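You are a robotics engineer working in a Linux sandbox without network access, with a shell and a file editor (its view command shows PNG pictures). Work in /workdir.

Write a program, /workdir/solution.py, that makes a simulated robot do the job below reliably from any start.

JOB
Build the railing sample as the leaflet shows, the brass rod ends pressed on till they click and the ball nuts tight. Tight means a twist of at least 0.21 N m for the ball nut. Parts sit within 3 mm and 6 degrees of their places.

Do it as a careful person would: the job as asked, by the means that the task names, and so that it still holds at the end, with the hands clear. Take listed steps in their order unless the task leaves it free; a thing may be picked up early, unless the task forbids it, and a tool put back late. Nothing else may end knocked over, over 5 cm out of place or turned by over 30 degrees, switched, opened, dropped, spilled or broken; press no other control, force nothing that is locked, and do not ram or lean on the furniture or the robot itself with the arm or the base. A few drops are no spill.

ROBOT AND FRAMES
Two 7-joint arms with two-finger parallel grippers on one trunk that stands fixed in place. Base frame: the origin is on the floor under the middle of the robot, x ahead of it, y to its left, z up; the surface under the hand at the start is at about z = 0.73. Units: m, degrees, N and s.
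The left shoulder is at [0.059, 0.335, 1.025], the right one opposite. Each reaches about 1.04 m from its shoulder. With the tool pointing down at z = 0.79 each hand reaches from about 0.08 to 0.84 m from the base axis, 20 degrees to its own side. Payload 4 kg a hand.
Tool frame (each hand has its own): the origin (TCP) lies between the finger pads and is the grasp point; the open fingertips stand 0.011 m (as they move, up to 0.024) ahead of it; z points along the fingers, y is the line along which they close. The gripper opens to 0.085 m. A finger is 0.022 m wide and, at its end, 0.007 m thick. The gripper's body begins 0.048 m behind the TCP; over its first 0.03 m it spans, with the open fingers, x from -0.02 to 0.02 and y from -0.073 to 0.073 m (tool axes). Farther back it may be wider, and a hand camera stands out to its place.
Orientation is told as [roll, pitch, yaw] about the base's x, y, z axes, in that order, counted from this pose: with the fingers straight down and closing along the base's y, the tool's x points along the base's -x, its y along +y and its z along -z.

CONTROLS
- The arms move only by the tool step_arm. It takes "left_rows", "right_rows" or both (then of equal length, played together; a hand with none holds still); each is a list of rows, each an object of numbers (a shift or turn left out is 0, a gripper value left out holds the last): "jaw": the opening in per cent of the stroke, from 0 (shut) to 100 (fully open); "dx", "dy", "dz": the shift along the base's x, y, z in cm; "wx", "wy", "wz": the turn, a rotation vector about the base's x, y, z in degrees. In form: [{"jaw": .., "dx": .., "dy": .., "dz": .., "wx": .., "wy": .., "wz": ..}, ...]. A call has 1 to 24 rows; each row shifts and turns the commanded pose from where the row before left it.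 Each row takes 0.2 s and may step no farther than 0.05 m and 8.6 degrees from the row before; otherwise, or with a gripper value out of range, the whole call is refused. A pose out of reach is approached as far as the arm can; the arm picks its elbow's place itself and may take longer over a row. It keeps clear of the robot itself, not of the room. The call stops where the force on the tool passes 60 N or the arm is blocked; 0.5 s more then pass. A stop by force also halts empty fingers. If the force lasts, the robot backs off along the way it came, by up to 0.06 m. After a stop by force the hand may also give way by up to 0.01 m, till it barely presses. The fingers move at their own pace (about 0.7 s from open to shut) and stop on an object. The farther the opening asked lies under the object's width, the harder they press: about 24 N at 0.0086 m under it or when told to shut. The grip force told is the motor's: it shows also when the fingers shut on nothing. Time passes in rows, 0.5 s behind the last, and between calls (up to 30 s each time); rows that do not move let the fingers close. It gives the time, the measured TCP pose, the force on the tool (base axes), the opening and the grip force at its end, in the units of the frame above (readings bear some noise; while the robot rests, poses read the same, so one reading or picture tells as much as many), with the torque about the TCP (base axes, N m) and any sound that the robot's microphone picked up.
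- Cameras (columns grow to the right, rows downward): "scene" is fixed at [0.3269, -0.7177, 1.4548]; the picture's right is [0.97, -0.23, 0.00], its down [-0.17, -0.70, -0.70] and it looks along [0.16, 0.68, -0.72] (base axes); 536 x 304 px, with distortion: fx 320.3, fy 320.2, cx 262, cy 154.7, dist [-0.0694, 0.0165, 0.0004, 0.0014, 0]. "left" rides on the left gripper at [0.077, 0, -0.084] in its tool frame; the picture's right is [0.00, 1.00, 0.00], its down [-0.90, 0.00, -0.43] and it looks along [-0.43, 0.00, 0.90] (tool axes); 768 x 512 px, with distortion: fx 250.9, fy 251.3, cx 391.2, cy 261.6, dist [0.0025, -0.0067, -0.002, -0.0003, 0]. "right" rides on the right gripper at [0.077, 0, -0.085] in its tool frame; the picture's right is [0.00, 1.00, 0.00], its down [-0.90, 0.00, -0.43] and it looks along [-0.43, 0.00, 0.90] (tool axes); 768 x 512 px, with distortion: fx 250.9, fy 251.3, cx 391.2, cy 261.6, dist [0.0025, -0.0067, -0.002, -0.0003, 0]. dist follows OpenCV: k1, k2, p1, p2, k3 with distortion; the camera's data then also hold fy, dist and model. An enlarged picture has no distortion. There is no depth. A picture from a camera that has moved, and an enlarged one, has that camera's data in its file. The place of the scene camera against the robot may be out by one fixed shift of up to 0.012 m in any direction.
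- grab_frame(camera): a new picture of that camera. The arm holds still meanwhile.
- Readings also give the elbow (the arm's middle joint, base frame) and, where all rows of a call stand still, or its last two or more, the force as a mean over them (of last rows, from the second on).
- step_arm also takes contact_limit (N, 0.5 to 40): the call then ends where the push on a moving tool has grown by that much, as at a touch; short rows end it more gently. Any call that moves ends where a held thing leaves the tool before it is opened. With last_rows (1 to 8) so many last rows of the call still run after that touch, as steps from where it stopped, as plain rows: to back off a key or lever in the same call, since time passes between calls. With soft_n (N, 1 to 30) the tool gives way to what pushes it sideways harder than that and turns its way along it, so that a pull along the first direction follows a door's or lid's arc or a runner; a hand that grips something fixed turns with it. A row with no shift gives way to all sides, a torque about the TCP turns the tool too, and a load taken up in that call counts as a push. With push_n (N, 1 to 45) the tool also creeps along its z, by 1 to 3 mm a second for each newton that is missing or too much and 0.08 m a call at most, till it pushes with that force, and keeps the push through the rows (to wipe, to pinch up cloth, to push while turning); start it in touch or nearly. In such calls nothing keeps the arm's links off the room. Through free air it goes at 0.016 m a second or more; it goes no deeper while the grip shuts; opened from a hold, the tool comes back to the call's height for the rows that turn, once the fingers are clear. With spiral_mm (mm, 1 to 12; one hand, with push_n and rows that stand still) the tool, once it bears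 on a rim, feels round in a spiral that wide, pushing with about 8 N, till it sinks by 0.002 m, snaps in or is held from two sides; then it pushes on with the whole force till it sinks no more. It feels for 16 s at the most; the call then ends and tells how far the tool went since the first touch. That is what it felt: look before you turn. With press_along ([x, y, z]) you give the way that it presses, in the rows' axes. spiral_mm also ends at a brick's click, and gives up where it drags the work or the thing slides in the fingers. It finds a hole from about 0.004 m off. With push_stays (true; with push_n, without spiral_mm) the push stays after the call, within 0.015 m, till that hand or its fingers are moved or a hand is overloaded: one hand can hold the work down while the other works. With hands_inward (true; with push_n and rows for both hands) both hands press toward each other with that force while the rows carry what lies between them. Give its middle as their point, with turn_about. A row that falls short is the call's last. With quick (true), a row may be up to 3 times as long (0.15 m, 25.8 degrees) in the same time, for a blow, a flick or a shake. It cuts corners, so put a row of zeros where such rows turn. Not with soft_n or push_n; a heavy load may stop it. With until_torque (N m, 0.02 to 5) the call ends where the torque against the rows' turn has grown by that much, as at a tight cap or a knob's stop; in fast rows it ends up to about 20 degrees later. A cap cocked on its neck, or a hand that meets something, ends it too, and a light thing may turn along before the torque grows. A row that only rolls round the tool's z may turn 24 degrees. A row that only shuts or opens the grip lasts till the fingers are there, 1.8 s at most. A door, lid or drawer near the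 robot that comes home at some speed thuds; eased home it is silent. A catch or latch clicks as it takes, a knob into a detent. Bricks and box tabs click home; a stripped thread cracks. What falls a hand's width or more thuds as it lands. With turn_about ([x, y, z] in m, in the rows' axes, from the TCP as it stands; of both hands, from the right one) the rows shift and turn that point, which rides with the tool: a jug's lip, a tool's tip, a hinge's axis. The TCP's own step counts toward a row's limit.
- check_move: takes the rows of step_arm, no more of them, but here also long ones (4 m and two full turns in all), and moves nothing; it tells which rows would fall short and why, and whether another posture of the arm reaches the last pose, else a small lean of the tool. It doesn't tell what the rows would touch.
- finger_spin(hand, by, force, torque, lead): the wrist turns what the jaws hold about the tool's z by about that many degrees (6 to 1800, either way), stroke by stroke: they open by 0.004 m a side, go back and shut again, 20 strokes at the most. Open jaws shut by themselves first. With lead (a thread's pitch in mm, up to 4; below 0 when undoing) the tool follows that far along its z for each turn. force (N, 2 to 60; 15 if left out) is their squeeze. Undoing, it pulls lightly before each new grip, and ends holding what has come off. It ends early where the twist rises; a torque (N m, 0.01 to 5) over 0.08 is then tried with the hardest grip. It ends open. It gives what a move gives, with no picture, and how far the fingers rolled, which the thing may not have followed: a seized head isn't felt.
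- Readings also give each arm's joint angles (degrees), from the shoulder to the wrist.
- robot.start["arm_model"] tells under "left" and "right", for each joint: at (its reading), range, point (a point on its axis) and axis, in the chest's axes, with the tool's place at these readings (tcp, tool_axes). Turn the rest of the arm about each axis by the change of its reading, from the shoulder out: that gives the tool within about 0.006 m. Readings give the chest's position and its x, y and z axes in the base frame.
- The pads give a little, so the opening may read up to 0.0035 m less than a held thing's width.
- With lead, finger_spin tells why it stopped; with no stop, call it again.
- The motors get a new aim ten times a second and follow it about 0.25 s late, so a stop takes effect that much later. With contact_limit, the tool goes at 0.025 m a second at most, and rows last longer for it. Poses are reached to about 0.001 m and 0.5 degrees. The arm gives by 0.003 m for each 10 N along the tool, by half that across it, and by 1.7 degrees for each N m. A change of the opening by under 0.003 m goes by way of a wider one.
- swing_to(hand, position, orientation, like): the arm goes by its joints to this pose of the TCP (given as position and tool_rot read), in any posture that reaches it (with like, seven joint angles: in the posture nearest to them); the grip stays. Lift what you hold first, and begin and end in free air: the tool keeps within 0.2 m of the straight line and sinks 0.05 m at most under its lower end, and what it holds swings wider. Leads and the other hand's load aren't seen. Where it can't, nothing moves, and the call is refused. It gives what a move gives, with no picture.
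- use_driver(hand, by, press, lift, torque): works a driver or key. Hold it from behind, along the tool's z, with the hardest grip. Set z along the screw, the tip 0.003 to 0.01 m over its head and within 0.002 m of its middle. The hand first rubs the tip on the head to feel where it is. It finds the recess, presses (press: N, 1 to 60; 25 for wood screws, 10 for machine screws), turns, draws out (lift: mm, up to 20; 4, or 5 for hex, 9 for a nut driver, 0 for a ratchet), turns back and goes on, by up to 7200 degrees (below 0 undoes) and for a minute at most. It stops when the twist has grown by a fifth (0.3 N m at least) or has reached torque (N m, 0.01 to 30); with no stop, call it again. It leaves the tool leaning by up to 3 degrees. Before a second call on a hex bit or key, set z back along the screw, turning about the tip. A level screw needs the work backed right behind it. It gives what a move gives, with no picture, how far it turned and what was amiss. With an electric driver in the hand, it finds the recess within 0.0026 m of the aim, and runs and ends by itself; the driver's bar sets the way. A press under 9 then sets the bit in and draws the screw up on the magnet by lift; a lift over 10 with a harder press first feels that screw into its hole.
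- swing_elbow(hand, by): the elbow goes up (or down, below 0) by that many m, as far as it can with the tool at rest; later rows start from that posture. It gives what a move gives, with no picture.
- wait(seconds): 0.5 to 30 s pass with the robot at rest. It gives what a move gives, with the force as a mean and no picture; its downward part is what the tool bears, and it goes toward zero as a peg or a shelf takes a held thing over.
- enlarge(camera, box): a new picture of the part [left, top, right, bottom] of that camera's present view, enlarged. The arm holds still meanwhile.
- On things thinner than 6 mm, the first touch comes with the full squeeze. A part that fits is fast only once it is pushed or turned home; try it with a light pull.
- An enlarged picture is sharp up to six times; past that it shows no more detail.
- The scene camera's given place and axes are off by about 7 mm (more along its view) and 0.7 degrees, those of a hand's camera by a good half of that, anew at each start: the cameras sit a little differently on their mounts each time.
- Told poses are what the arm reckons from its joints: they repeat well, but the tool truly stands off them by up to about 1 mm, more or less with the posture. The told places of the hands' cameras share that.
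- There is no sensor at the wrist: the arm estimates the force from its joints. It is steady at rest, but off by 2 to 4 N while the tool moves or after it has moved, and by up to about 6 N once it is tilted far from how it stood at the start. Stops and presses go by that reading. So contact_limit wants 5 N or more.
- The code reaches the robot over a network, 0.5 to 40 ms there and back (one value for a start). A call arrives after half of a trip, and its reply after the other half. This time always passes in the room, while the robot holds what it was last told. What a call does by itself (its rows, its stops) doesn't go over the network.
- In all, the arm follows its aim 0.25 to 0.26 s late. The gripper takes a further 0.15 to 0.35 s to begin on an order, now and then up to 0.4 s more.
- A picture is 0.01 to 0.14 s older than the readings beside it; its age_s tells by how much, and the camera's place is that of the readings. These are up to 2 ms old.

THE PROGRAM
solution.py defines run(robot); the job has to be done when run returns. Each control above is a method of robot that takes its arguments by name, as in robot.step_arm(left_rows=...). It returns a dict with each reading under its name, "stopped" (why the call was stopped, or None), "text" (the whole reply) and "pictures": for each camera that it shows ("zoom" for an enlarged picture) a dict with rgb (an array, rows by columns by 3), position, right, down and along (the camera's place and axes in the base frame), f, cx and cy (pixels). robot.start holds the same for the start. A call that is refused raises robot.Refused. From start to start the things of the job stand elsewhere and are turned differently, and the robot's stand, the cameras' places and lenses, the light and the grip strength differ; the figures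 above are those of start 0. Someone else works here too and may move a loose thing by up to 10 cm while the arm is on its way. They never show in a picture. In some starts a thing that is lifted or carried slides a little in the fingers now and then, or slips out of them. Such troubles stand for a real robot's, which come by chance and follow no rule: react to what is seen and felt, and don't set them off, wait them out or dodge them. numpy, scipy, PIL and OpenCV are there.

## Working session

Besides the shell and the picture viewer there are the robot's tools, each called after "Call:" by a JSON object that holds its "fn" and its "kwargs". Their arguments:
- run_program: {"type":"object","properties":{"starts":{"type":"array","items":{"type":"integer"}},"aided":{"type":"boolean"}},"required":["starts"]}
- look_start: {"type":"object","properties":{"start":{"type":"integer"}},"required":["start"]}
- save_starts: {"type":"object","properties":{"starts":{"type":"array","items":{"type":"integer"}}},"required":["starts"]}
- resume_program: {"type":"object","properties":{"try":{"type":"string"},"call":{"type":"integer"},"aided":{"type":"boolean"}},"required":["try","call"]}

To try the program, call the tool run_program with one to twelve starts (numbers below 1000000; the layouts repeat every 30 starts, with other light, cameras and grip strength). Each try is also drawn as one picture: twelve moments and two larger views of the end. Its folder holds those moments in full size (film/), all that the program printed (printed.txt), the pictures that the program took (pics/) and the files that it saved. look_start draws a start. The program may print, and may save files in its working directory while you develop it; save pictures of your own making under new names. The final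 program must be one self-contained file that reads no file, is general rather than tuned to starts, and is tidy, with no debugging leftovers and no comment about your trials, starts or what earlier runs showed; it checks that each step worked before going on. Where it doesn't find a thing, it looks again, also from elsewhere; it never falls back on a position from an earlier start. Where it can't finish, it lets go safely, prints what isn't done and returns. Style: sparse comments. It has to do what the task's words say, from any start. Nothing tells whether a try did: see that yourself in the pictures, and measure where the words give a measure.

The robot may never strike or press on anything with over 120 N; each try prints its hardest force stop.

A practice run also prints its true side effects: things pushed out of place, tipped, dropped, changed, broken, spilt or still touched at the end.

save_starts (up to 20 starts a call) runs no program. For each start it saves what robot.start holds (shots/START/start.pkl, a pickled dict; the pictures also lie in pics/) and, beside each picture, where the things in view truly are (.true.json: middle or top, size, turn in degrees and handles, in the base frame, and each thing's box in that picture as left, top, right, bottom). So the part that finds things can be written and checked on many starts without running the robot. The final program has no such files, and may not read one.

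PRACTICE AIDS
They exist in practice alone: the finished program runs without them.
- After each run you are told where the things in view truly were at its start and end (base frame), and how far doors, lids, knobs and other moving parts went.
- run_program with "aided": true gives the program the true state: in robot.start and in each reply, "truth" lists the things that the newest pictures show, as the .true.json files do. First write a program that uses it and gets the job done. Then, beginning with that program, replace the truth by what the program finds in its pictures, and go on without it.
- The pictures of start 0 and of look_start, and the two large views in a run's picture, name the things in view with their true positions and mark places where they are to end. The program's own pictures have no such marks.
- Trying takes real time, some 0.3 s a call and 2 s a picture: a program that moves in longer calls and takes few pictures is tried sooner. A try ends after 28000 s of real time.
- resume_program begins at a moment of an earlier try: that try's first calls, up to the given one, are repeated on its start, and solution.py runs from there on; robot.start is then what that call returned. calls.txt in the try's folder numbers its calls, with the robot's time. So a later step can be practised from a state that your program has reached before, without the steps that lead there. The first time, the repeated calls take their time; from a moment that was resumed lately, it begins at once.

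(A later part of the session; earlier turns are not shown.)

Call:
{"fn": "run_program", "kwargs": {"starts": [40,41,43,44,45,46,49,73,79,90,98,99], "aided": true}}

```text
start 40: the program ran to its end; ended at 1602 s after 731 calls; force stops 0; side effects: none; picture: runs/034_start40/film.png
truly, at the start (base frame, m): square post middle [0.65, 0.125, 0.843], turned 107.0 degrees; square cover middle [0.656, 0.309, 0.749], turned -64.0 degrees; brass neck middle [0.518, -0.308, 0.749], turned 86.0 degrees; stepped washer middle [0.433, -0.19, 0.754], turned -90.0 degrees; square post middle [0.595, -0.391, 0.843], turned 108.0 degrees; square cover middle [0.542, 0.406, 0.749], turned 119.0 degrees; brass neck middle [0.59, 0.011, 0.749], turned -56.0 degrees; stepped washer middle [0.433, -0.26, 0.754], turned -90.0 degrees; handrail middle [0.389, 0.053, 0.752], turned 95.0 degrees; cross rod middle [0.357, 0.298, 0.759], turned 0.0 degrees; cross rod middle [0.417, 0.298, 0.759], turned 0.0 degrees; cross rod middle [0.477, 0.298, 0.759], turned 0.0 degrees; ball nut middle [0.621, -0.116, 0.763], turned 26.0 degrees; ball nut middle [0.697, -0.248, 0.751], turned 125.0 degrees; brass rod end middle [0.556, -0.202, 0.752], turned -85.0 degrees; brass rod end middle [0.553, -0.038, 0.752], turned -158.0 degrees
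truly, at the end (base frame, m): square post middle [0.478, -0.07, 0.855], turned 89.0 degrees; square cover middle [0.478, -0.07, 0.761], turned 0.0 degrees; brass neck middle [0.478, -0.07, 0.911], turned -19.0 degrees; stepped washer middle [0.478, 0.089, 0.942], turned -103.0 degrees; square post middle [0.479, 0.09, 0.855], turned 90.0 degrees; square cover middle [0.479, 0.09, 0.761], turned -90.0 degrees; brass neck middle [0.478, 0.09, 0.911], turned -81.0 degrees; stepped washer middle [0.478, -0.07, 0.942], turned -58.0 degrees; handrail middle [0.478, 0.009, 0.928], turned 90.0 degrees; cross rod middle [0.478, 0.007, 0.808], turned 0.0 degrees; cross rod middle [0.478, 0.007, 0.841], turned -1.0 degrees; cross rod middle [0.478, 0.007, 0.874], turned 0.0 degrees; ball nut middle [0.479, 0.09, 0.968], turned 36.0 degrees; ball nut middle [0.478, -0.07, 0.968], turned -132.0 degrees; brass rod end middle [0.477, -0.097, 0.874], turned 179.0 degrees; brass rod end middle [0.477, -0.097, 0.808], turned 0.0 degrees
end 1: the fingers missed the end
end 3: the end is not where it seemed to be
end 3: the end slipped out
neck 1: the neck slipped out
neck 2: the neck slipped out
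the sample is built

start 41: the program ran to its end; ended at 2541 s after 1088 calls; force stops 0; side effects: rail finial0 on the floor; picture: runs/034_start41/film.png
truly, at the start (base frame, m): square post middle [0.725, -0.322, 0.843], turned -44.0 degrees; square cover middle [0.394, 0.381, 0.749], turned 171.0 degrees; brass neck middle [0.384, -0.29, 0.749], turned -110.0 degrees; stepped washer middle [0.533, -0.14, 0.754], turned -90.0 degrees; square post middle [0.715, 0.096, 0.843], turned 117.0 degrees; square cover middle [0.694, 0.303, 0.749], turned 46.0 degrees; brass neck middle [0.784, -0.224, 0.737], turned 120.0 degrees; stepped washer middle [0.533, -0.21, 0.754], turned -90.0 degrees; handrail middle [0.438, 0.06, 0.752], turned -90.0 degrees; cross rod middle [0.457, 0.348, 0.759], turned 0.0 degrees; cross rod middle [0.517, 0.348, 0.759], turned 0.0 degrees; cross rod middle [0.577, 0.348, 0.759], turned 0.0 degrees; ball nut middle [0.378, -0.144, 0.763], turned 116.0 degrees; ball nut middle [0.466, -0.128, 0.763], turned -154.0 degrees; brass rod end middle [0.512, 0.159, 0.752], turned -177.0 degrees; brass rod end middle [0.732, -0.248, 0.752], turned 43.0 degrees
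truly, at the end (base frame, m): square post middle [0.578, 0.14, 0.855], turned 89.0 degrees; square cover middle [0.579, 0.139, 0.761], turned 90.0 degrees; brass neck middle [0.578, 0.139, 0.911], turned -17.0 degrees; stepped washer middle [0.578, -0.019, 0.942], turned 42.0 degrees; square post middle [0.578, -0.02, 0.855], turned 90.0 degrees; square cover middle [0.579, -0.019, 0.761], turned 180.0 degrees; stepped washer middle [0.578, 0.14, 0.942], turned -76.0 degrees; handrail middle [0.577, 0.061, 0.928], turned -90.0 degrees; cross rod middle [0.578, 0.057, 0.808], turned 0.0 degrees; cross rod middle [0.578, 0.058, 0.841], turned 0.0 degrees; cross rod middle [0.579, 0.058, 0.874], turned 0.0 degrees; ball nut middle [0.009, -0.509, 0.015], turned -111.0 degrees; ball nut middle [0.578, 0.14, 0.968], turned -131.0 degrees; brass rod end middle [0.579, -0.046, 0.874], turned -179.0 degrees; brass rod end middle [0.578, -0.047, 0.841], turned 0.0 degrees
cover 2: the cover slipped out
rail 1: the rail does not lie as it seemed to
rail 1: the rail is not where it seemed to be
rail 1: the rail slipped out
washer 1: the washer slipped out
nut 2: the nut slipped out
nut 2: the nut is not where it seemed to be
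nut 2: the nut is not where it seemed to be
nut 2: the nut is not where it seemed to be
nut 2: the nut is not where it seemed to be
nut 2: no nut was found
nut 2: the nut is not where it seemed to be
nut 2: the nut is not where it seemed to be
nut 2: the nut is not where it seemed to be
nut 2: the nut is not where it seemed to be
nut 2: the nut is not where it seemed to be
nut 2: the nut is not where it seemed to be
nut 2 could not be fitted
not done: nut 2

start 43: the program ran to its end; ended at 1569 s after 689 calls; force stops 0; side effects: none; picture: runs/034_start43/film.png
truly, at the start (base frame, m): square post middle [0.756, -0.319, 0.843], turned 149.0 degrees; square cover middle [0.775, 0.354, 0.749], turned -154.0 degrees; brass neck middle [0.436, -0.197, 0.749], turned -91.0 degrees; stepped washer middle [0.583, -0.14, 0.754], turned -90.0 degrees; square post middle [0.609, -0.359, 0.843], turned -47.0 degrees; square cover middle [0.779, 0.17, 0.749], turned 46.0 degrees; brass neck middle [0.695, -0.071, 0.749], turned -16.0 degrees; stepped washer middle [0.583, -0.21, 0.754], turned -90.0 degrees; handrail middle [0.474, 0.101, 0.752], turned -93.0 degrees; cross rod middle [0.507, 0.348, 0.759], turned 0.0 degrees; cross rod middle [0.567, 0.348, 0.759], turned 0.0 degrees; cross rod middle [0.627, 0.348, 0.759], turned 0.0 degrees; ball nut middle [0.606, -0.264, 0.763], turned 10.0 degrees; ball nut middle [0.666, -0.189, 0.763], turned -86.0 degrees; brass rod end middle [0.433, -0.235, 0.752], turned -174.0 degrees; brass rod end middle [0.535, 0.067, 0.752], turned 171.0 degrees
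truly, at the end (base frame, m): square post middle [0.628, -0.02, 0.855], turned -91.0 degrees; square cover middle [0.629, 0.14, 0.761], turned 180.0 degrees; brass neck middle [0.629, 0.139, 0.911], turned -48.0 degrees; stepped washer middle [0.629, 0.139, 0.942], turned -47.0 degrees; square post middle [0.629, 0.139, 0.855], turned 90.0 degrees; square cover middle [0.629, -0.021, 0.761], turned 0.0 degrees; brass neck middle [0.628, -0.02, 0.911], turned -3.0 degrees; stepped washer middle [0.629, -0.021, 0.942], turned -62.0 degrees; handrail middle [0.629, 0.058, 0.928], turned -91.0 degrees; cross rod middle [0.629, 0.058, 0.808], turned 0.0 degrees; cross rod middle [0.628, 0.058, 0.841], turned -1.0 degrees; cross rod middle [0.629, 0.058, 0.874], turned -1.0 degrees; ball nut middle [0.629, 0.139, 0.968], turned 96.0 degrees; ball nut middle [0.628, -0.02, 0.968], turned -103.0 degrees; brass rod end middle [0.628, -0.046, 0.874], turned 180.0 degrees; brass rod end middle [0.629, -0.046, 0.808], turned 0.0 degrees
neck 2: the neck does not lie as it seemed to
neck 2: the neck is not where it seemed to be
the sample is built

start 44: the program ran to its end; ended at 1936 s after 838 calls; force stops 0; side effects: none; picture: runs/034_start44/film.png
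truly, at the start (base frame, m): square post middle [0.69, -0.11, 0.843], turned 146.0 degrees; square cover middle [0.726, 0.17, 0.749], turned 79.0 degrees; brass neck middle [0.671, -0.387, 0.749], turned 57.0 degrees; stepped washer middle [0.533, -0.19, 0.754], turned -90.0 degrees; square post middle [0.652, -0.04, 0.843], turned -87.0 degrees; square cover middle [0.698, 0.032, 0.749], turned -29.0 degrees; brass neck middle [0.369, -0.179, 0.749], turned 66.0 degrees; stepped washer middle [0.533, -0.26, 0.754], turned -90.0 degrees; handrail middle [0.423, -0.145, 0.752], turned 88.0 degrees; cross rod middle [0.457, 0.297, 0.759], turned 0.0 degrees; cross rod middle [0.517, 0.297, 0.759], turned 0.0 degrees; cross rod middle [0.577, 0.297, 0.759], turned 0.0 degrees; ball nut middle [0.76, -0.27, 0.763], turned 166.0 degrees; ball nut middle [0.565, -0.407, 0.763], turned 115.0 degrees; brass rod end middle [0.409, -0.401, 0.752], turned -69.0 degrees; brass rod end middle [0.46, -0.37, 0.752], turned 0.0 degrees
truly, at the end (base frame, m): square post middle [0.578, -0.07, 0.855], turned -91.0 degrees; square cover middle [0.578, 0.09, 0.761], turned 0.0 degrees; brass neck middle [0.579, 0.089, 0.911], turned 110.0 degrees; stepped washer middle [0.579, -0.07, 0.942], turned -115.0 degrees; square post middle [0.579, 0.089, 0.855], turned -91.0 degrees; square cover middle [0.577, -0.071, 0.761], turned -1.0 degrees; brass neck middle [0.578, -0.071, 0.911], turned 72.0 degrees; stepped washer middle [0.579, 0.089, 0.942], turned -47.0 degrees; handrail middle [0.579, 0.008, 0.928], turned -91.0 degrees; cross rod middle [0.579, 0.007, 0.808], turned 0.0 degrees; cross rod middle [0.579, 0.007, 0.841], turned 0.0 degrees; cross rod middle [0.579,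 0.007, 0.874], turned 0.0 degrees; ball nut middle [0.578, -0.07, 0.968], turned 13.0 degrees; ball nut middle [0.579, 0.089, 0.968], turned -74.0 degrees; brass rod end middle [0.578, -0.097, 0.808], turned 0.0 degrees; brass rod end middle [0.578, -0.097, 0.874], turned 0.0 degrees
post 1: the hand did not reach its place
cover 2: the cover does not lie as it seemed to
cover 2: the cover is not where it seemed to be
end 1: the end slipped out
rail 1: the rail slipped out
washer 2: the washer is not where it seemed to be
the sample is built

start 45: the program ran to its end; ended at 1487 s after 651 calls; force stops 0; side effects: none; picture: runs/034_start45/film.png
truly, at the start (base frame, m): square post middle [0.694, -0.077, 0.843], turned -133.0 degrees; square cover middle [0.639, 0.224, 0.749], turned 48.0 degrees; brass neck middle [0.697, -0.175, 0.749], turned 177.0 degrees; stepped washer middle [0.533, -0.24, 0.754], turned -90.0 degrees; square post middle [0.71, -0.291, 0.843], turned 39.0 degrees; square cover middle [0.67, 0.352, 0.749], turned -100.0 degrees; brass neck middle [0.662, -0.028, 0.749], turned -1.0 degrees; stepped washer middle [0.533, -0.31, 0.754], turned -90.0 degrees; handrail middle [0.438, -0.04, 0.752], turned -90.0 degrees; cross rod middle [0.457, 0.247, 0.759], turned 0.0 degrees; cross rod middle [0.517, 0.247, 0.759], turned 0.0 degrees; cross rod middle [0.577, 0.247, 0.759], turned 0.0 degrees; ball nut middle [0.38, -0.161, 0.763], turned -103.0 degrees; ball nut middle [0.459, -0.462, 0.763], turned 160.0 degrees; brass rod end middle [0.44, -0.342, 0.752], turned 179.0 degrees; brass rod end middle [0.397, -0.359, 0.752], turned 85.0 degrees
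truly, at the end (base frame, m): square post middle [0.578, 0.039, 0.855], turned -90.0 degrees; square cover middle [0.577, -0.121, 0.761], turned 0.0 degrees; brass neck middle [0.578, 0.039, 0.911], turned 142.0 degrees; stepped washer middle [0.579, -0.121, 0.942], turned -114.0 degrees; square post middle [0.578, -0.12, 0.855], turned 89.0 degrees; square cover middle [0.579, 0.039, 0.761], turned 180.0 degrees; brass neck middle [0.578, -0.12, 0.911], turned -14.0 degrees; stepped washer middle [0.579, 0.038, 0.942], turned -136.0 degrees; handrail middle [0.579, -0.041, 0.928], turned -90.0 degrees; cross rod middle [0.578, -0.043, 0.808], turned -1.0 degrees; cross rod middle [0.579, -0.043, 0.841], turned 0.0 degrees; cross rod middle [0.578, -0.043, 0.874], turned 0.0 degrees; ball nut middle [0.578, 0.039, 0.968], turned 171.0 degrees; ball nut middle [0.578, -0.12, 0.968], turned 154.0 degrees; brass rod end middle [0.578, -0.147, 0.841], turned 180.0 degrees; brass rod end middle [0.578, -0.147, 0.874], turned 180.0 degrees
end 3: the end does not lie as it seemed to
end 3: the end is not where it seemed to be
the sample is built

start 46: the simulator could not run this start; take another

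start 49: the program ran to its end; ended at 1081 s after 476 calls; force stops 0; side effects: none; picture: runs/034_start49/film.png
truly, at the start (base frame, m): square post middle [0.535, -0.408, 0.843], turned -91.0 degrees; square cover middle [0.726, 0.156, 0.749], turned 28.0 degrees; brass neck middle [0.49, -0.416, 0.749], turned 127.0 degrees; stepped washer middle [0.583, -0.19, 0.754], turned -90.0 degrees; square post middle [0.651, -0.343, 0.843], turned 27.0 degrees; square cover middle [0.735, 0.04, 0.749], turned -169.0 degrees; brass neck middle [0.497, -0.329, 0.749], turned -21.0 degrees; stepped washer middle [0.583, -0.26, 0.754], turned -90.0 degrees; handrail middle [0.488, 0.01, 0.752], turned -90.0 degrees; cross rod middle [0.507, 0.298, 0.759], turned 0.0 degrees; cross rod middle [0.567, 0.298, 0.759], turned 0.0 degrees; cross rod middle [0.627, 0.298, 0.759], turned 0.0 degrees; ball nut middle [0.528, -0.242, 0.763], turned -168.0 degrees; ball nut middle [0.723, -0.343, 0.763], turned -15.0 degrees; brass rod end middle [0.452, -0.367, 0.752], turned -138.0 degrees; brass rod end middle [0.419, -0.296, 0.752], turned -82.0 degrees
truly, at the end (base frame, m): square post middle [0.625, 0.09, 0.855], turned 91.0 degrees; square cover middle [0.726, 0.156, 0.749], turned 28.0 degrees; brass neck middle [0.49, -0.416, 0.749], turned 127.0 degrees; stepped washer middle [0.583, -0.19, 0.754], turned -90.0 degrees; square post middle [0.651, -0.343, 0.843], turned 27.0 degrees; square cover middle [0.735, 0.04, 0.749], turned -169.0 degrees; brass neck middle [0.497, -0.329, 0.749], turned -21.0 degrees; stepped washer middle [0.583, -0.26, 0.754], turned -90.0 degrees; handrail middle [0.488, 0.01, 0.752], turned -90.0 degrees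; cross rod middle [0.507, 0.298, 0.759], turned 0.0 degrees; cross rod middle [0.567, 0.298, 0.759], turned 0.0 degrees; cross rod middle [0.627, 0.298, 0.759], turned 0.0 degrees; ball nut middle [0.528, -0.242, 0.763], turned -168.0 degrees; ball nut middle [0.723, -0.343, 0.763], turned -15.0 degrees; brass rod end middle [0.452, -0.367, 0.752], turned -138.0 degrees; brass rod end middle [0.419, -0.296, 0.752], turned -82.0 degrees
post 2: the post is not where it seemed to be
post 2: the post is not where it seemed to be
post 2: the post is not where it seemed to be
post 2: the post is not where it seemed to be
post 2: the post is not where it seemed to be
post 2: the post is not where it seemed to be
post 2: the post is not where it seemed to be
post 2: the post is not where it seemed to be
post 2: the post is not where it seemed to be
post 2: the post is not where it seemed to be
post 2: the post is not where it seemed to be
post 2: the post is not where it seemed to be
post 2 could not be fitted
not done: post 2, cover 1, cover 2, rod 1, rod 2, rod 3, end 1, end 2, end 3, neck 1, neck 2, rail 1, washer 1, washer 2, nut 1, nut 2

start 73: the simulator could not run this start; take another

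start 79: the program ran to its end; ended at 1904 s after 848 calls; force stops 0; side effects: none; picture: runs/034_start79/film.png
truly, at the start (base frame, m): square post middle [0.535, -0.408, 0.843], turned -91.0 degrees; square cover middle [0.726, 0.156, 0.749], turned 28.0 degrees; brass neck middle [0.49, -0.416, 0.749], turned 127.0 degrees; stepped washer middle [0.583, -0.19, 0.754], turned -90.0 degrees; square post middle [0.651, -0.343, 0.843], turned 27.0 degrees; square cover middle [0.735, 0.04, 0.749], turned -169.0 degrees; brass neck middle [0.497, -0.329, 0.749], turned -21.0 degrees; stepped washer middle [0.583, -0.26, 0.754], turned -90.0 degrees; handrail middle [0.488, 0.01, 0.752], turned -90.0 degrees; cross rod middle [0.507, 0.297, 0.759], turned 0.0 degrees; cross rod middle [0.567, 0.297, 0.759], turned 0.0 degrees; cross rod middle [0.627, 0.297, 0.759], turned 0.0 degrees; ball nut middle [0.528, -0.242, 0.763], turned -168.0 degrees; ball nut middle [0.723, -0.343, 0.763], turned -16.0 degrees; brass rod end middle [0.452, -0.367, 0.752], turned -138.0 degrees; brass rod end middle [0.419, -0.296, 0.752], turned -82.0 degrees
truly, at the end (base frame, m): square post middle [0.628, 0.085, 0.855], turned 89.0 degrees; square cover middle [0.628, -0.075, 0.761], turned 90.0 degrees; brass neck middle [0.628, -0.075, 0.911], turned -159.0 degrees; stepped washer middle [0.628, -0.075, 0.942], turned -70.0 degrees; square post middle [0.628, -0.075, 0.855], turned 89.0 degrees; square cover middle [0.628, 0.085, 0.761], turned 180.0 degrees; brass neck middle [0.628, 0.085, 0.911], turned 52.0 degrees; stepped washer middle [0.628, 0.085, 0.942], turned -62.0 degrees; handrail middle [0.629, 0.006, 0.928], turned 90.0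 degrees; cross rod middle [0.628, 0.003, 0.808], turned 0.0 degrees; cross rod middle [0.628, 0.004, 0.841], turned 0.0 degrees; cross rod middle [0.628, 0.004, 0.874], turned 0.0 degrees; ball nut middle [0.628, -0.075, 0.968], turned 109.0 degrees; ball nut middle [0.628, 0.085, 0.968], turned -157.0 degrees; brass rod end middle [0.628, -0.101, 0.841], turned 0.0 degrees; brass rod end middle [0.628, -0.101, 0.808], turned 1.0 degrees
end 2: the end slipped out
nut 1: the nut slipped out
nut 2: the nut slipped out
the sample is built

start 90: the program ran to its end; ended at 1755 s after 733 calls; force stops 0; side effects: none; picture: runs/034_start90/film.png
truly, at the start (base frame, m): square post middle [0.348, -0.026, 0.843], turned 15.0 degrees; square cover middle [0.532, 0.13, 0.749], turned -117.0 degrees; brass neck middle [0.284, -0.382, 0.749], turned -96.0 degrees; stepped washer middle [0.383, -0.19, 0.754], turned -90.0 degrees; square post middle [0.533, 0.025, 0.843], turned 174.0 degrees; square cover middle [0.553, 0.383, 0.749], turned 132.0 degrees; brass neck middle [0.225, -0.073, 0.749], turned -98.0 degrees; stepped washer middle [0.383, -0.26, 0.754], turned -90.0 degrees; handrail middle [0.288, 0.01, 0.752], turned -90.0 degrees; cross rod middle [0.307, 0.298, 0.759], turned 0.0 degrees; cross rod middle [0.367, 0.298, 0.759], turned 0.0 degrees; cross rod middle [0.427, 0.298, 0.759], turned 0.0 degrees; ball nut middle [0.585, -0.138, 0.763], turned 171.0 degrees; ball nut middle [0.462, -0.31, 0.763], turned -136.0 degrees; brass rod end middle [0.288, -0.224, 0.752], turned 14.0 degrees; brass rod end middle [0.608, -0.3, 0.752], turned -60.0 degrees
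truly, at the end (base frame, m): square post middle [0.428, -0.073, 0.855], turned 90.0 degrees; square cover middle [0.429, 0.087, 0.761], turned -90.0 degrees; brass neck middle [0.284, -0.382, 0.749], turned -96.0 degrees; stepped washer middle [0.383, -0.19, 0.754], turned -90.0 degrees; square post middle [0.428, 0.087, 0.855], turned 90.0 degrees; square cover middle [0.429, -0.072, 0.761], turned -90.0 degrees; stepped washer middle [0.383, -0.26, 0.754], turned -90.0 degrees; handrail middle [0.288, 0.01, 0.752], turned -90.0 degrees; cross rod middle [0.428, 0.005, 0.874], turned 0.0 degrees; cross rod middle [0.428, 0.005, 0.808], turned 0.0 degrees; cross rod middle [0.429, 0.005, 0.841], turned 0.0 degrees; ball nut middle [0.585, -0.138, 0.763], turned 171.0 degrees; ball nut middle [0.462, -0.31, 0.763], turned -136.0 degrees; brass rod end middle [0.288, -0.224, 0.752], turned 14.0 degrees; brass rod end middle [0.608, -0.3, 0.752], turned -60.0 degrees; brass rod end middle [0.355, -0.104, 0.752], turned 121.0 degrees
post 1: the post is not where it seemed to be
post 1: the post is not where it seemed to be
post 2: the post is not where it seemed to be
post 2: the post is not where it seemed to be
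cover 1: the fingers missed the cover
cover 2: the cover is not where it seemed to be
end 1: the end is not where it seemed to be
end 1: the end is not where it seemed to be
end 1: the end is not where it seemed to be
end 1: the end is not where it seemed to be
end 1: the end is not where it seemed to be
end 1: the end is not where it seemed to be
end 1: the end is not where it seemed to be
end 1: the end is not where it seemed to be
end 1: no end was found
end 1: the end is not where it seemed to be
end 1: the end is not where it seemed to be
end 1: no end was found
end 1 could not be fitted
not done: end 1, end 2, end 3, neck 1, neck 2, rail 1, washer 1, washer 2, nut 1, nut 2

start 98: the simulator could not run this start; take another

start 99: the program ran to its end; ended at 1528 s after 675 calls; force stops 0; side effects: none; picture: runs/034_start99/film.png
truly, at the start (base frame, m): square post middle [0.432, -0.47, 0.843], turned 179.0 degrees; square cover middle [0.725, 0.224, 0.746], turned -68.0 degrees; brass neck middle [0.683, -0.409, 0.749], turned -52.0 degrees; stepped washer middle [0.483, -0.29, 0.754], turned -90.0 degrees; square post middle [0.642, -0.205, 0.843], turned -69.0 degrees; square cover middle [0.661, -0.083, 0.749], turned 82.0 degrees; brass neck middle [0.454, -0.236, 0.749], turned 35.0 degrees; stepped washer middle [0.483, -0.36, 0.754], turned -90.0 degrees; handrail middle [0.388, -0.09, 0.752], turned -90.0 degrees; cross rod middle [0.407, 0.198, 0.759], turned 0.0 degrees; cross rod middle [0.467, 0.198, 0.759], turned 0.0 degrees; cross rod middle [0.527, 0.198, 0.759], turned 0.0 degrees; ball nut middle [0.375, -0.452, 0.763], turned -94.0 degrees; ball nut middle [0.555, -0.395, 0.763], turned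 13.0 degrees; brass rod end middle [0.439, -0.079, 0.752], turned 74.0 degrees; brass rod end middle [0.334, -0.395, 0.752], turned 58.0 degrees
truly, at the end (base frame, m): square post middle [0.528, -0.01, 0.855], turned 90.0 degrees; square cover middle [0.528, -0.17, 0.761], turned -180.0 degrees; brass neck middle [0.528, -0.01, 0.911], turned 22.0 degrees; stepped washer middle [0.529, -0.011, 0.942], turned -41.0 degrees; square post middle [0.528, -0.17, 0.855], turned -91.0 degrees; square cover middle [0.529, -0.011, 0.761], turned 0.0 degrees; brass neck middle [0.528, -0.169, 0.911], turned 34.0 degrees; stepped washer middle [0.529, -0.17, 0.942], turned -71.0 degrees; handrail middle [0.528, -0.09, 0.928], turned -90.0 degrees; cross rod middle [0.528, -0.093, 0.808], turned 0.0 degrees; cross rod middle [0.528, -0.092, 0.841], turned 0.0 degrees; cross rod middle [0.528, -0.092, 0.874], turned 0.0 degrees; ball nut middle [0.528, -0.17, 0.968], turned -163.0 degrees; ball nut middle [0.528, -0.01, 0.968], turned 87.0 degrees; brass rod end middle [0.528, -0.196, 0.841], turned 0.0 degrees; brass rod end middle [0.528, -0.197, 0.808], turned 180.0 degrees
the sample is built
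```

```bash
cd /workdir; for s in 49 90; do echo == $s; grep -v '  plan\|squeeze\|advance\|shut' runs/034_start$s/log.txt | cut -c1-190 | head -48; done
```

```text
== 49
    29 c20 p9   tune left [ 1.  -2.3  3.3] [627.5  10.  754.4] True
    69 c42 p18   tune right [-2.2 -3.5  1.7] [623.1  15.1 754.5] True
    69 c42 p18   found neck0.73 end0.70 nut0.63 nut0.63 post0.58 post0.58 neck0.57 cover0.56 rod0.56 rod0.56 rod0.56 cover0.56 washer0.54 washer0.52 end0.50 rail0.46 end0.70~ lacking {}
    69 c42 p18 INSTALL post 0 cpu 185
    73 c44 p19   gauge right 18 moved [ 0.5 -9.3] yaw 0.17 sup 0.73
    79 c46 p20   weigh post [19] 0.58 moved [-2.1 -2.4  0. ] err [-6.5  1.3 -0. ] tilt 0/0
    84 c49 p21   weigh post [19, 20] 0.42 moved [ 1.1 -0.1 -0. ] err [-5.4  1.1 -0. ] tilt 0/0
   114 c59 p22   regrip post 21 shift [-0. -0. -0.] turn [ 0.  0. -0.] sup -0.03>-0.03 err [0.1 0.1 0.1] tilt 0/1
   128 c65 p22   reply ['the right tool went since the first touch: [0.0044, -0.0002, -0.0123]', 'stopped in row 2 (right hand): it sank and bears again, or is held from two sides; the comma
   131 c68 p23   regrip post 22 shift [0.1 0.  0. ] turn [ 0.  0. -0.] sup -0.02>-0.02 err [-0.7  0.1  0.1] tilt 1/3
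   147 c76 p23   reply ['the right tool went since the first touch: [0.0003, 0.0, -0.0036]', 'stopped in row 2 (right hand): it sank and bears again, or is held from two sides; the commanded
   155 c81 p24   gauge right 23 moved [ 0.5 -2.5] yaw 0.90 sup 0.73 top [ 0.9 -1.5]
   155 c81 p24   shown post 23 0.37 #0 at -20 err [-1.6 -7.8  0.5] tilt 1/0
   155 c81 p24 INSTALL post 1 cpu 189
   159 c83 p25   weigh post [24] 0.25 moved [-0.5 -7.9  0. ] err [-5.5 -3.2  0. ] tilt 0/0
   164 c85 p26   weigh post [24, 25] 0.13 moved [ 0.1 -8.   0. ] err [-4.9 -3.2  0. ] tilt 0/0
   172 c88 p27   weigh post [24, 25, 26] 0.22 moved [0.2 0.4 0. ] err [-4.8  5.1  0. ] tilt 0/0
   172 c88 p27   study post [24, 25, 26] 0.23 True err [-4.3 -5.4  0. ] tilt 0/0
   172 c88 p27 PRINT post 2: the post is not where it seemed to be
   179 c90 p27   traced False True
   231 c114 p38   hunt post [('post', 0.6, 'err [-5.   4.6  0. ] tilt 0/0')]
   241 c117 p39   gauge right 38 moved [-2.9  1.7] yaw 0.83 sup 0.76 top [ 0.4 -1.9]
   244 c119 p40   weigh post [39] 0.46 moved [-1. -7.  0.] err [-6.  -2.5  0. ] tilt 0/0
   249 c121 p41   weigh post [39, 40] 0.32 moved [-1.  -7.1 -0. ] err [-5.9 -2.5 -0. ] tilt 0/0
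   255 c123 p42   weigh post [39, 40, 41] 0.23 moved [3.4 2.9 0. ] err [-1.6  7.5  0. ] tilt 0/0
   255 c123 p42   study post [39, 40, 41] 0.22 True err [-1.6  7.5 -0. ] tilt 0/0
   255 c123 p42 PRINT post 2: the post is not where it seemed to be
   264 c125 p42   traced False True
   313 c149 p53   hunt post [('post', 0.5, 'err [-4.5  5.  -0. ] tilt 0/0')]
   324 c152 p54   gauge right 53 moved [-0.2  0.2] yaw 0.83 sup 0.75 top [ 0.4 -1.8]
   327 c154 p55   weigh post [54] 0.45 moved [-1.7 -7.1  0. ] err [-6.1 -2.2  0. ] tilt 0/0
   332 c156 p56   weigh post [54, 55] 0.32 moved [-1.7 -7.1  0. ] err [-6.2 -2.1  0. ] tilt 0/0
   338 c158 p57   weigh post [54, 55, 56] 0.24 moved [2.8 2.1 0. ] err [-1.6  7.1 -0. ] tilt 0/0
   338 c158 p57   study post [54, 55, 56] 0.24 True err [-1.6  7.1 -0. ] tilt 0/0
   338 c158 p57 PRINT post 2: the post is not where it seemed to be
   347 c160 p57   traced False True
   395 c184 p68   hunt post [('post', 0.66, 'err [-4.7  4.3 -0. ] tilt 0/0')]
   406 c187 p69   gauge right 68 moved [ 0.1 -0. ] yaw 0.82 sup 0.75 top [ 0.5 -1.8]
   410 c189 p70   weigh post [69] 0.45 moved [-1.2 -6.5  0. ] err [-5.9 -2.3  0. ] tilt 0/0
   414 c191 p71   weigh post [69, 70] 0.32 moved [-1.1 -6.6 -0. ] err [-5.8 -2.3 -0. ] tilt 0/0
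   420 c193 p72   weigh post [69, 70, 71] 0.23 moved [ 3.2  2.8 -0. ] err [-1.5  7.1 -0. ] tilt 0/0
   420 c193 p72   study post [69, 70, 71] 0.22 True err [-1.6  7.  -0. ] tilt 0/0
   420 c193 p72 PRINT post 2: the post is not where it seemed to be
   430 c195 p72   traced False True
   481 c219 p83   hunt post [('post', 0.44, 'err [-4.8  5.1 -0. ] tilt 0/0')]
   493 c222 p84   gauge right 83 moved [-0.2  0.1] yaw 0.83 sup 0.75 top [ 0.4 -1.8]
   496 c224 p85   weigh post [84] 0.47 moved [-1.3 -7.5  0. ] err [-6.1 -2.4 -0. ] tilt 0/0
   501 c226 p86   weigh post [84, 85] 0.33 moved [ 3.1  2.1 -0. ] err [-1.7  7.2 -0. ] tilt 0/0
== 90
    31 c20 p9   tune left [ 1.7 -1.6  2.5] [428.2   9.8 754.4] True
    63 c40 p18   tune right [-3.5 -1.9  3.9] [421.8  17.5 754. ] True
    63 c40 p18   found neck0.81 rod0.64 rod0.64 rod0.64 cover0.61 end0.60 nut0.57 washer0.56 cover0.50 neck0.49 nut0.48 end0.47 rail0.47 washer0.45 end0.36~ lacking {'post': 2}
   115 c57 p26   hunt post [('post', np.float64(0.33), 'err [-84.4  -2.1 -74.5] tilt 90/0'), ('post', 0.31, 'err [-6.3  8.1  0.2] tilt 0/0')]
   147 c63 p29   study post [26, 27, 28] 0.22 False err [-83.8  -2.2 -58.3] tilt 80/0
   171 c70 p32   study post [29, 30, 31] 0.66 True err [-0.   0.  -0.1] tilt 0/0
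   196 c77 p35   hunt post [('post', 0.66, 'err [-0.   0.  -0.1] tilt 0/0'), ('post', 0.53, 'err [ 0.2 -0.2 -0. ] tilt 0/0')]
   196 c77 p35 INSTALL post 0 cpu 215
   211 c82 p37   gauge right 36 moved [15.9 -4.1] yaw -0.17 sup 0.82
   215 c84 p38   weigh post [37] 0.32 moved [ 7.4  4.4 -0. ] err [ 7.4  4.5 -0.1] tilt 0/0
   219 c86 p39   weigh post [37, 38] 0.17 moved [7.1 4.6 0. ] err [ 7.1  4.7 -0.1] tilt 0/0
   224 c88 p40   weigh post [37, 38, 39] 0.15 moved [-8.5 -1.5 -0. ] err [-8.5 -1.5 -0.1] tilt 0/0
   224 c88 p40   study post [37, 38, 39] 0.23 True err [-1.8 10.7  0. ] tilt 0/0
   224 c88 p40 PRINT post 1: the post is not where it seemed to be
   231 c90 p40   traced False True
   280 c115 p51   hunt post [('post', 0.53, 'err [ 0.2 -0.2 -0. ] tilt 0/0'), ('post', 0.23, 'err [ 99.2 -36.8 -75. ] tilt 92/0')]
   321 c121 p54   study post [51, 52, 53] 0.22 True err [-78.2 -44.  -74.2] tilt 90/0
   321 c121 p54 PRINT post 1: the post is not where it seemed to be
   330 c123 p54   traced False True
   344 c130 p57   hunt post [('post', 0.53, 'err [ 0.2 -0.2 -0. ] tilt 0/0'), ('post', 0.57, 'err [ 0.1  0.1 -0. ] tilt 0/0')]
   348 c132 p58   gauge left 57 moved [-9.4 -3.9] yaw -0.26 sup 0.92
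   351 c134 p59   weigh post [58] 0.60 moved [-0.2  0.3  0. ] err [0.  0.1 0. ] tilt 0/0
   356 c136 p60   weigh post [58, 59] 0.59 moved [-0.3  0.1 -0. ] err [-0.1 -0.1 -0. ] tilt 0/0
   364 c139 p61   weigh post [58, 59, 60] 0.55 moved [-0.2  0.1 -0. ] err [-0.  -0.1 -0. ] tilt 0/0
   364 c139 p61   study post [58, 59, 60] 0.55 True err [-0.  -0.1 -0. ] tilt 0/0
   375 c142 p62   weigh post [58, 59, 60, 61] 0.62 moved [ 0.1  0.  -0. ] err [ 0.  -0.1 -0.1] tilt 0/0
   393 c151 p63   regrip post 62 shift [-0.1 -0.6  0.1] turn [-0.  -0.4 -0. ] sup 0.49>0.64 err [ 0.6 -0.2 -0.2] tilt 0/0
   406 c159 p64   gauge left 63 moved [-0.7  0.6] yaw 0.07 sup 0.75 top [ 0.9 -0.7]
   406 c159 p64   shown post 63 0.37 #0 at -20 err [ 0.1 -0.5 -0. ] tilt 0/0
   406 c159 p64 INSTALL post 1 cpu 266
   415 c162 p65   gauge right 64 moved [-6.2 -5.5] yaw -0.01 sup 0.73 top [-0.  -1.2]
   418 c164 p66   weigh post [65] 0.47 moved [-6.8 -5.8 -0. ] err [-6.7 -5.8 -0. ] tilt 0/0
   422 c166 p67   weigh post [65, 66] 0.29 moved [-6.7 -5.8 -0. ] err [-6.6 -5.8 -0. ] tilt 0/0
   426 c168 p68   weigh post [65, 66, 67] 0.21 moved [ 7.5  7.2 -0. ] err [ 7.6  7.3 -0. ] tilt 0/0
   426 c168 p68   study post [65, 66, 67] 0.22 True err [-6.2  8.3 -0. ] tilt 0/0
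   426 c168 p68 PRINT post 2: the post is not where it seemed to be
   434 c170 p68   traced False True
   480 c194 p79   hunt post [('post', np.float64(0.26), 'err [ 21.3   0.5 -96.6] tilt 91/0')]
   518 c201 p82   study post [79, 80, 81] 0.26 True err [19.6  1.2  0. ] tilt 0/0
   518 c201 p82 PRINT post 2: the post is not where it seemed to be
   528 c203 p82   traced False True
   544 c210 p85   hunt post [('post', 0.57, 'err [0.5 0.2 0. ] tilt 0/0')]
   549 c212 p86   gauge left 85 moved [5.9 5.4] yaw 0.07 sup 0.71 top [ 0.8 -0.9]
   552 c214 p87   weigh post [86] 0.44 moved [-0.6 -0.7 -0. ] err [-0.2 -0.5 -0. ] tilt 0/0
   556 c216 p88   weigh post [86, 87] 0.52 moved [-0.5 -0.6 -0. ] err [-0.  -0.4 -0. ] tilt 0/0
   560 c218 p89   weigh post [86, 87, 88] 0.58 moved [-0.5 -0.4 -0.1] err [-0.  -0.2 -0.1] tilt 0/0
   560 c218 p89   study post [86, 87, 88] 0.58 True err [-0.  -0.2 -0.1] tilt 0/0
   570 c221 p90   weigh post [86, 87, 88, 89] 0.64 moved [ 0.   0.1 -0.1] err [ 0.  -0.1 -0.2] tilt 0/0
```

```bash
cd /workdir; grep -v '  plan\|  gauge\|squeeze' runs/034_start41/log.txt | grep -A14 'INSTALL nut 1' | cut -c1-190; cat dev/rl.py; cat dev/mont.py; cat dev/t_st.py
```

```text
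  1674 c732 p152 INSTALL nut 1 cpu 326
  1678 c734 p153   weigh nut [152] 0.71 moved [-0.2  0.1  0. ] err [-0.3 -0.3  0.1] tilt 0/0
  1681 c737 p154   weigh nut [152, 153] 0.75 moved [ 0.  -0.1  0. ] err [-0.3 -0.4  0.1] tilt 0/0
  1688 c741 p154   advance True gap -0.8 off [-0.3  0.2 -0.8] F [ 1.5 -1.1  0.8] 
  1689 c742 p154   shut left 32.5 30.0
  1696 c744 p154   reply ['heard: thud, thud', 'stopped in row 9 (left hand): the held thing left the tool; the commanded pose is now the measured one']
  1696 c744 p154 PRINT nut 2: the nut slipped out
  1697 c745 p154   reply ['heard: thud']
  1699 c746 p154   traced False True
  1744 c770 p165   hunt nut [('nut', 0.23, 'err [  81.5 -604.6 -218.5] tilt 4/0')]
  1770 c777 p168   study nut [165, 166, 167] 0.11 True err [  86.5 -617.6 -222. ] tilt 76/0
  1770 c777 p168 PRINT nut 2: the nut is not where it seemed to be
  1778 c779 p168   traced False True
  1823 c803 p179   hunt nut [('nut', np.float64(0.2), 'err [ 111.9 -674.2 -216.5] tilt 3/0')]
  1852 c811 p182   study nut [179, 180, 181] 0.14 True err [ 121.1 -669.5 -222. ] tilt 76/0
# load logs of real runs
import sys, pickle, glob
sys.path.insert(0,'/workdir/dev')
exec(open('/workdir/dev/dv.py').read())
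for f in ('k_parts','k_find','k_arm','k_bench','k_job'): exec(open(f'/workdir/dev/{f}.py').read())
NAME = {'post': 'square post', 'rail': 'handrail', 'rod': 'cross rod', 'cover': 'square cover', 'washer': 'stepped washer', 'nut': 'ball nut', 'neck': 'brass neck', 'end': 'brass rod end'}
class Run:
    def __init__(s,name):
        s.name=name; s.d=pickle.load(open(f'/workdir/runs/{name}/log.pkl','rb')); s.files=sorted(glob.glob(f'/workdir/runs/{name}/pics/*_zoom.png'),key=lambda f:int(f.split('/')[-1].split('_')[0])); s.log=s.d['log']; s.mat=s.d['mat']; s.ph=s.d['photos']
    def view(s,n,skip=None):
        e=s.ph[n]; T=e['told']; rgb=cv2.imread(s.files[n])[:,:,::-1]
        v=View(dict(position=T[:3,3],right=T[:3,0],down=T[:3,1],along=T[:3,2],f=e['f'],cx=e['centre'][0],cy=e['centre'][1],rgb=rgb),e['mount'],[(hand_shape(round(e['op']/MM)),e['T'])])
        v.n=n; v.tool=e['T']; v.things=[Thing(k,T) for k,T in e['things']]
        v.among([t for t in v.things if skip is None or np.linalg.norm(t.middle-skip)>0.012])
        return v
    def truth(s,n,kind,c):
        same=[u for u in s.ph[n]['truth'] or [] if u['name']==NAME.get(kind)]
        return min(same,key=lambda u:np.linalg.norm(c-u['centre'])) if same else None
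def label(im,t):
    cv2.putText(im,t,(5,26),0,0.9,(0,255,255),2); return im
import sys,cv2,numpy as np,os
def mont(files,out,cols=2,scale=1.0,flip=False):
    ims=[]
    for f in files:
        im=cv2.imread(f) if isinstance(f,str) else f
        if flip: im=im[::-1,::-1].copy()
        im=cv2.resize(im,(int(768*scale),int(768*scale*im.shape[0]/im.shape[1])),interpolation=cv2.INTER_AREA)
        if isinstance(f,str): cv2.putText(im,os.path.basename(f)[:-4],(5,16),0,0.5,(0,255,255),1)
        ims.append(im)
    h=max(i.shape[0] for i in ims)
    ims=[np.pad(i,((0,h-i.shape[0]),(0,0),(0,0))) for i in ims]
    while len(ims)%cols: ims.append(np.zeros_like(ims[0]))
    cv2.imwrite(out,np.vstack([np.hstack(ims[i:i+cols]) for i in range(0,len(ims),cols)]))
if __name__=='__main__':
    mont(sys.argv[4:],'/workdir/pics/m.png',int(sys.argv[1]),float(sys.argv[2]),sys.argv[3]=='f')
exec(open('/workdir/dev/t_ex.py').read().split("if __name__")[0])
for name in sys.argv[1:]:
    R=Run(name); B,th0=bench(R); k=0
    for e in R.log:
        if e[0]!='study': continue
        _,ns,kind,T0,plate,T1,sc=e
        th=Thing(kind,T0); u=R.truth(ns[0],kind,th.middle)
        if kind=='end' and name.endswith('60'):
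            k+=1
            if k>5: continue
        views=[]
        for n in ns:
            v=R.view(n,th.middle); others=[t for t in v.things if np.linalg.norm(t.middle-th.middle)>0.012]
            views.append(v.ignoring(others+[Thing('plate',shifted(plate,(MAT-PLATE)*Z))]))
        g=Ground(B.mat,Thing('plate',plate)); g.rack=next((t for t in th0 if t.kind=='rack'),None)
        r=study(views,th,g)
        if r is None: print(name,kind,ns[0],'None'); continue
        u=R.truth(ns[0],kind,r.middle); tilt=np.degrees(np.arccos(np.clip(r.T[2,2],-1,1)))
        err=(r.middle-u['centre'])/MM if u else np.zeros(3)
        odd=np.abs(err).max()>2.5 or abs(tilt-u['tilt'])>3 and abs(tilt+u['tilt']-180)>3 or not r.plain and min(abs(u['tilt']-t) for t,_ in RESTS[kind])<2
        if odd: print(name,kind,ns[0],f'{sc:.2f}>{r.score:.2f}',r.plain,err,round(tilt),u and u['tilt'],flush=True)
```

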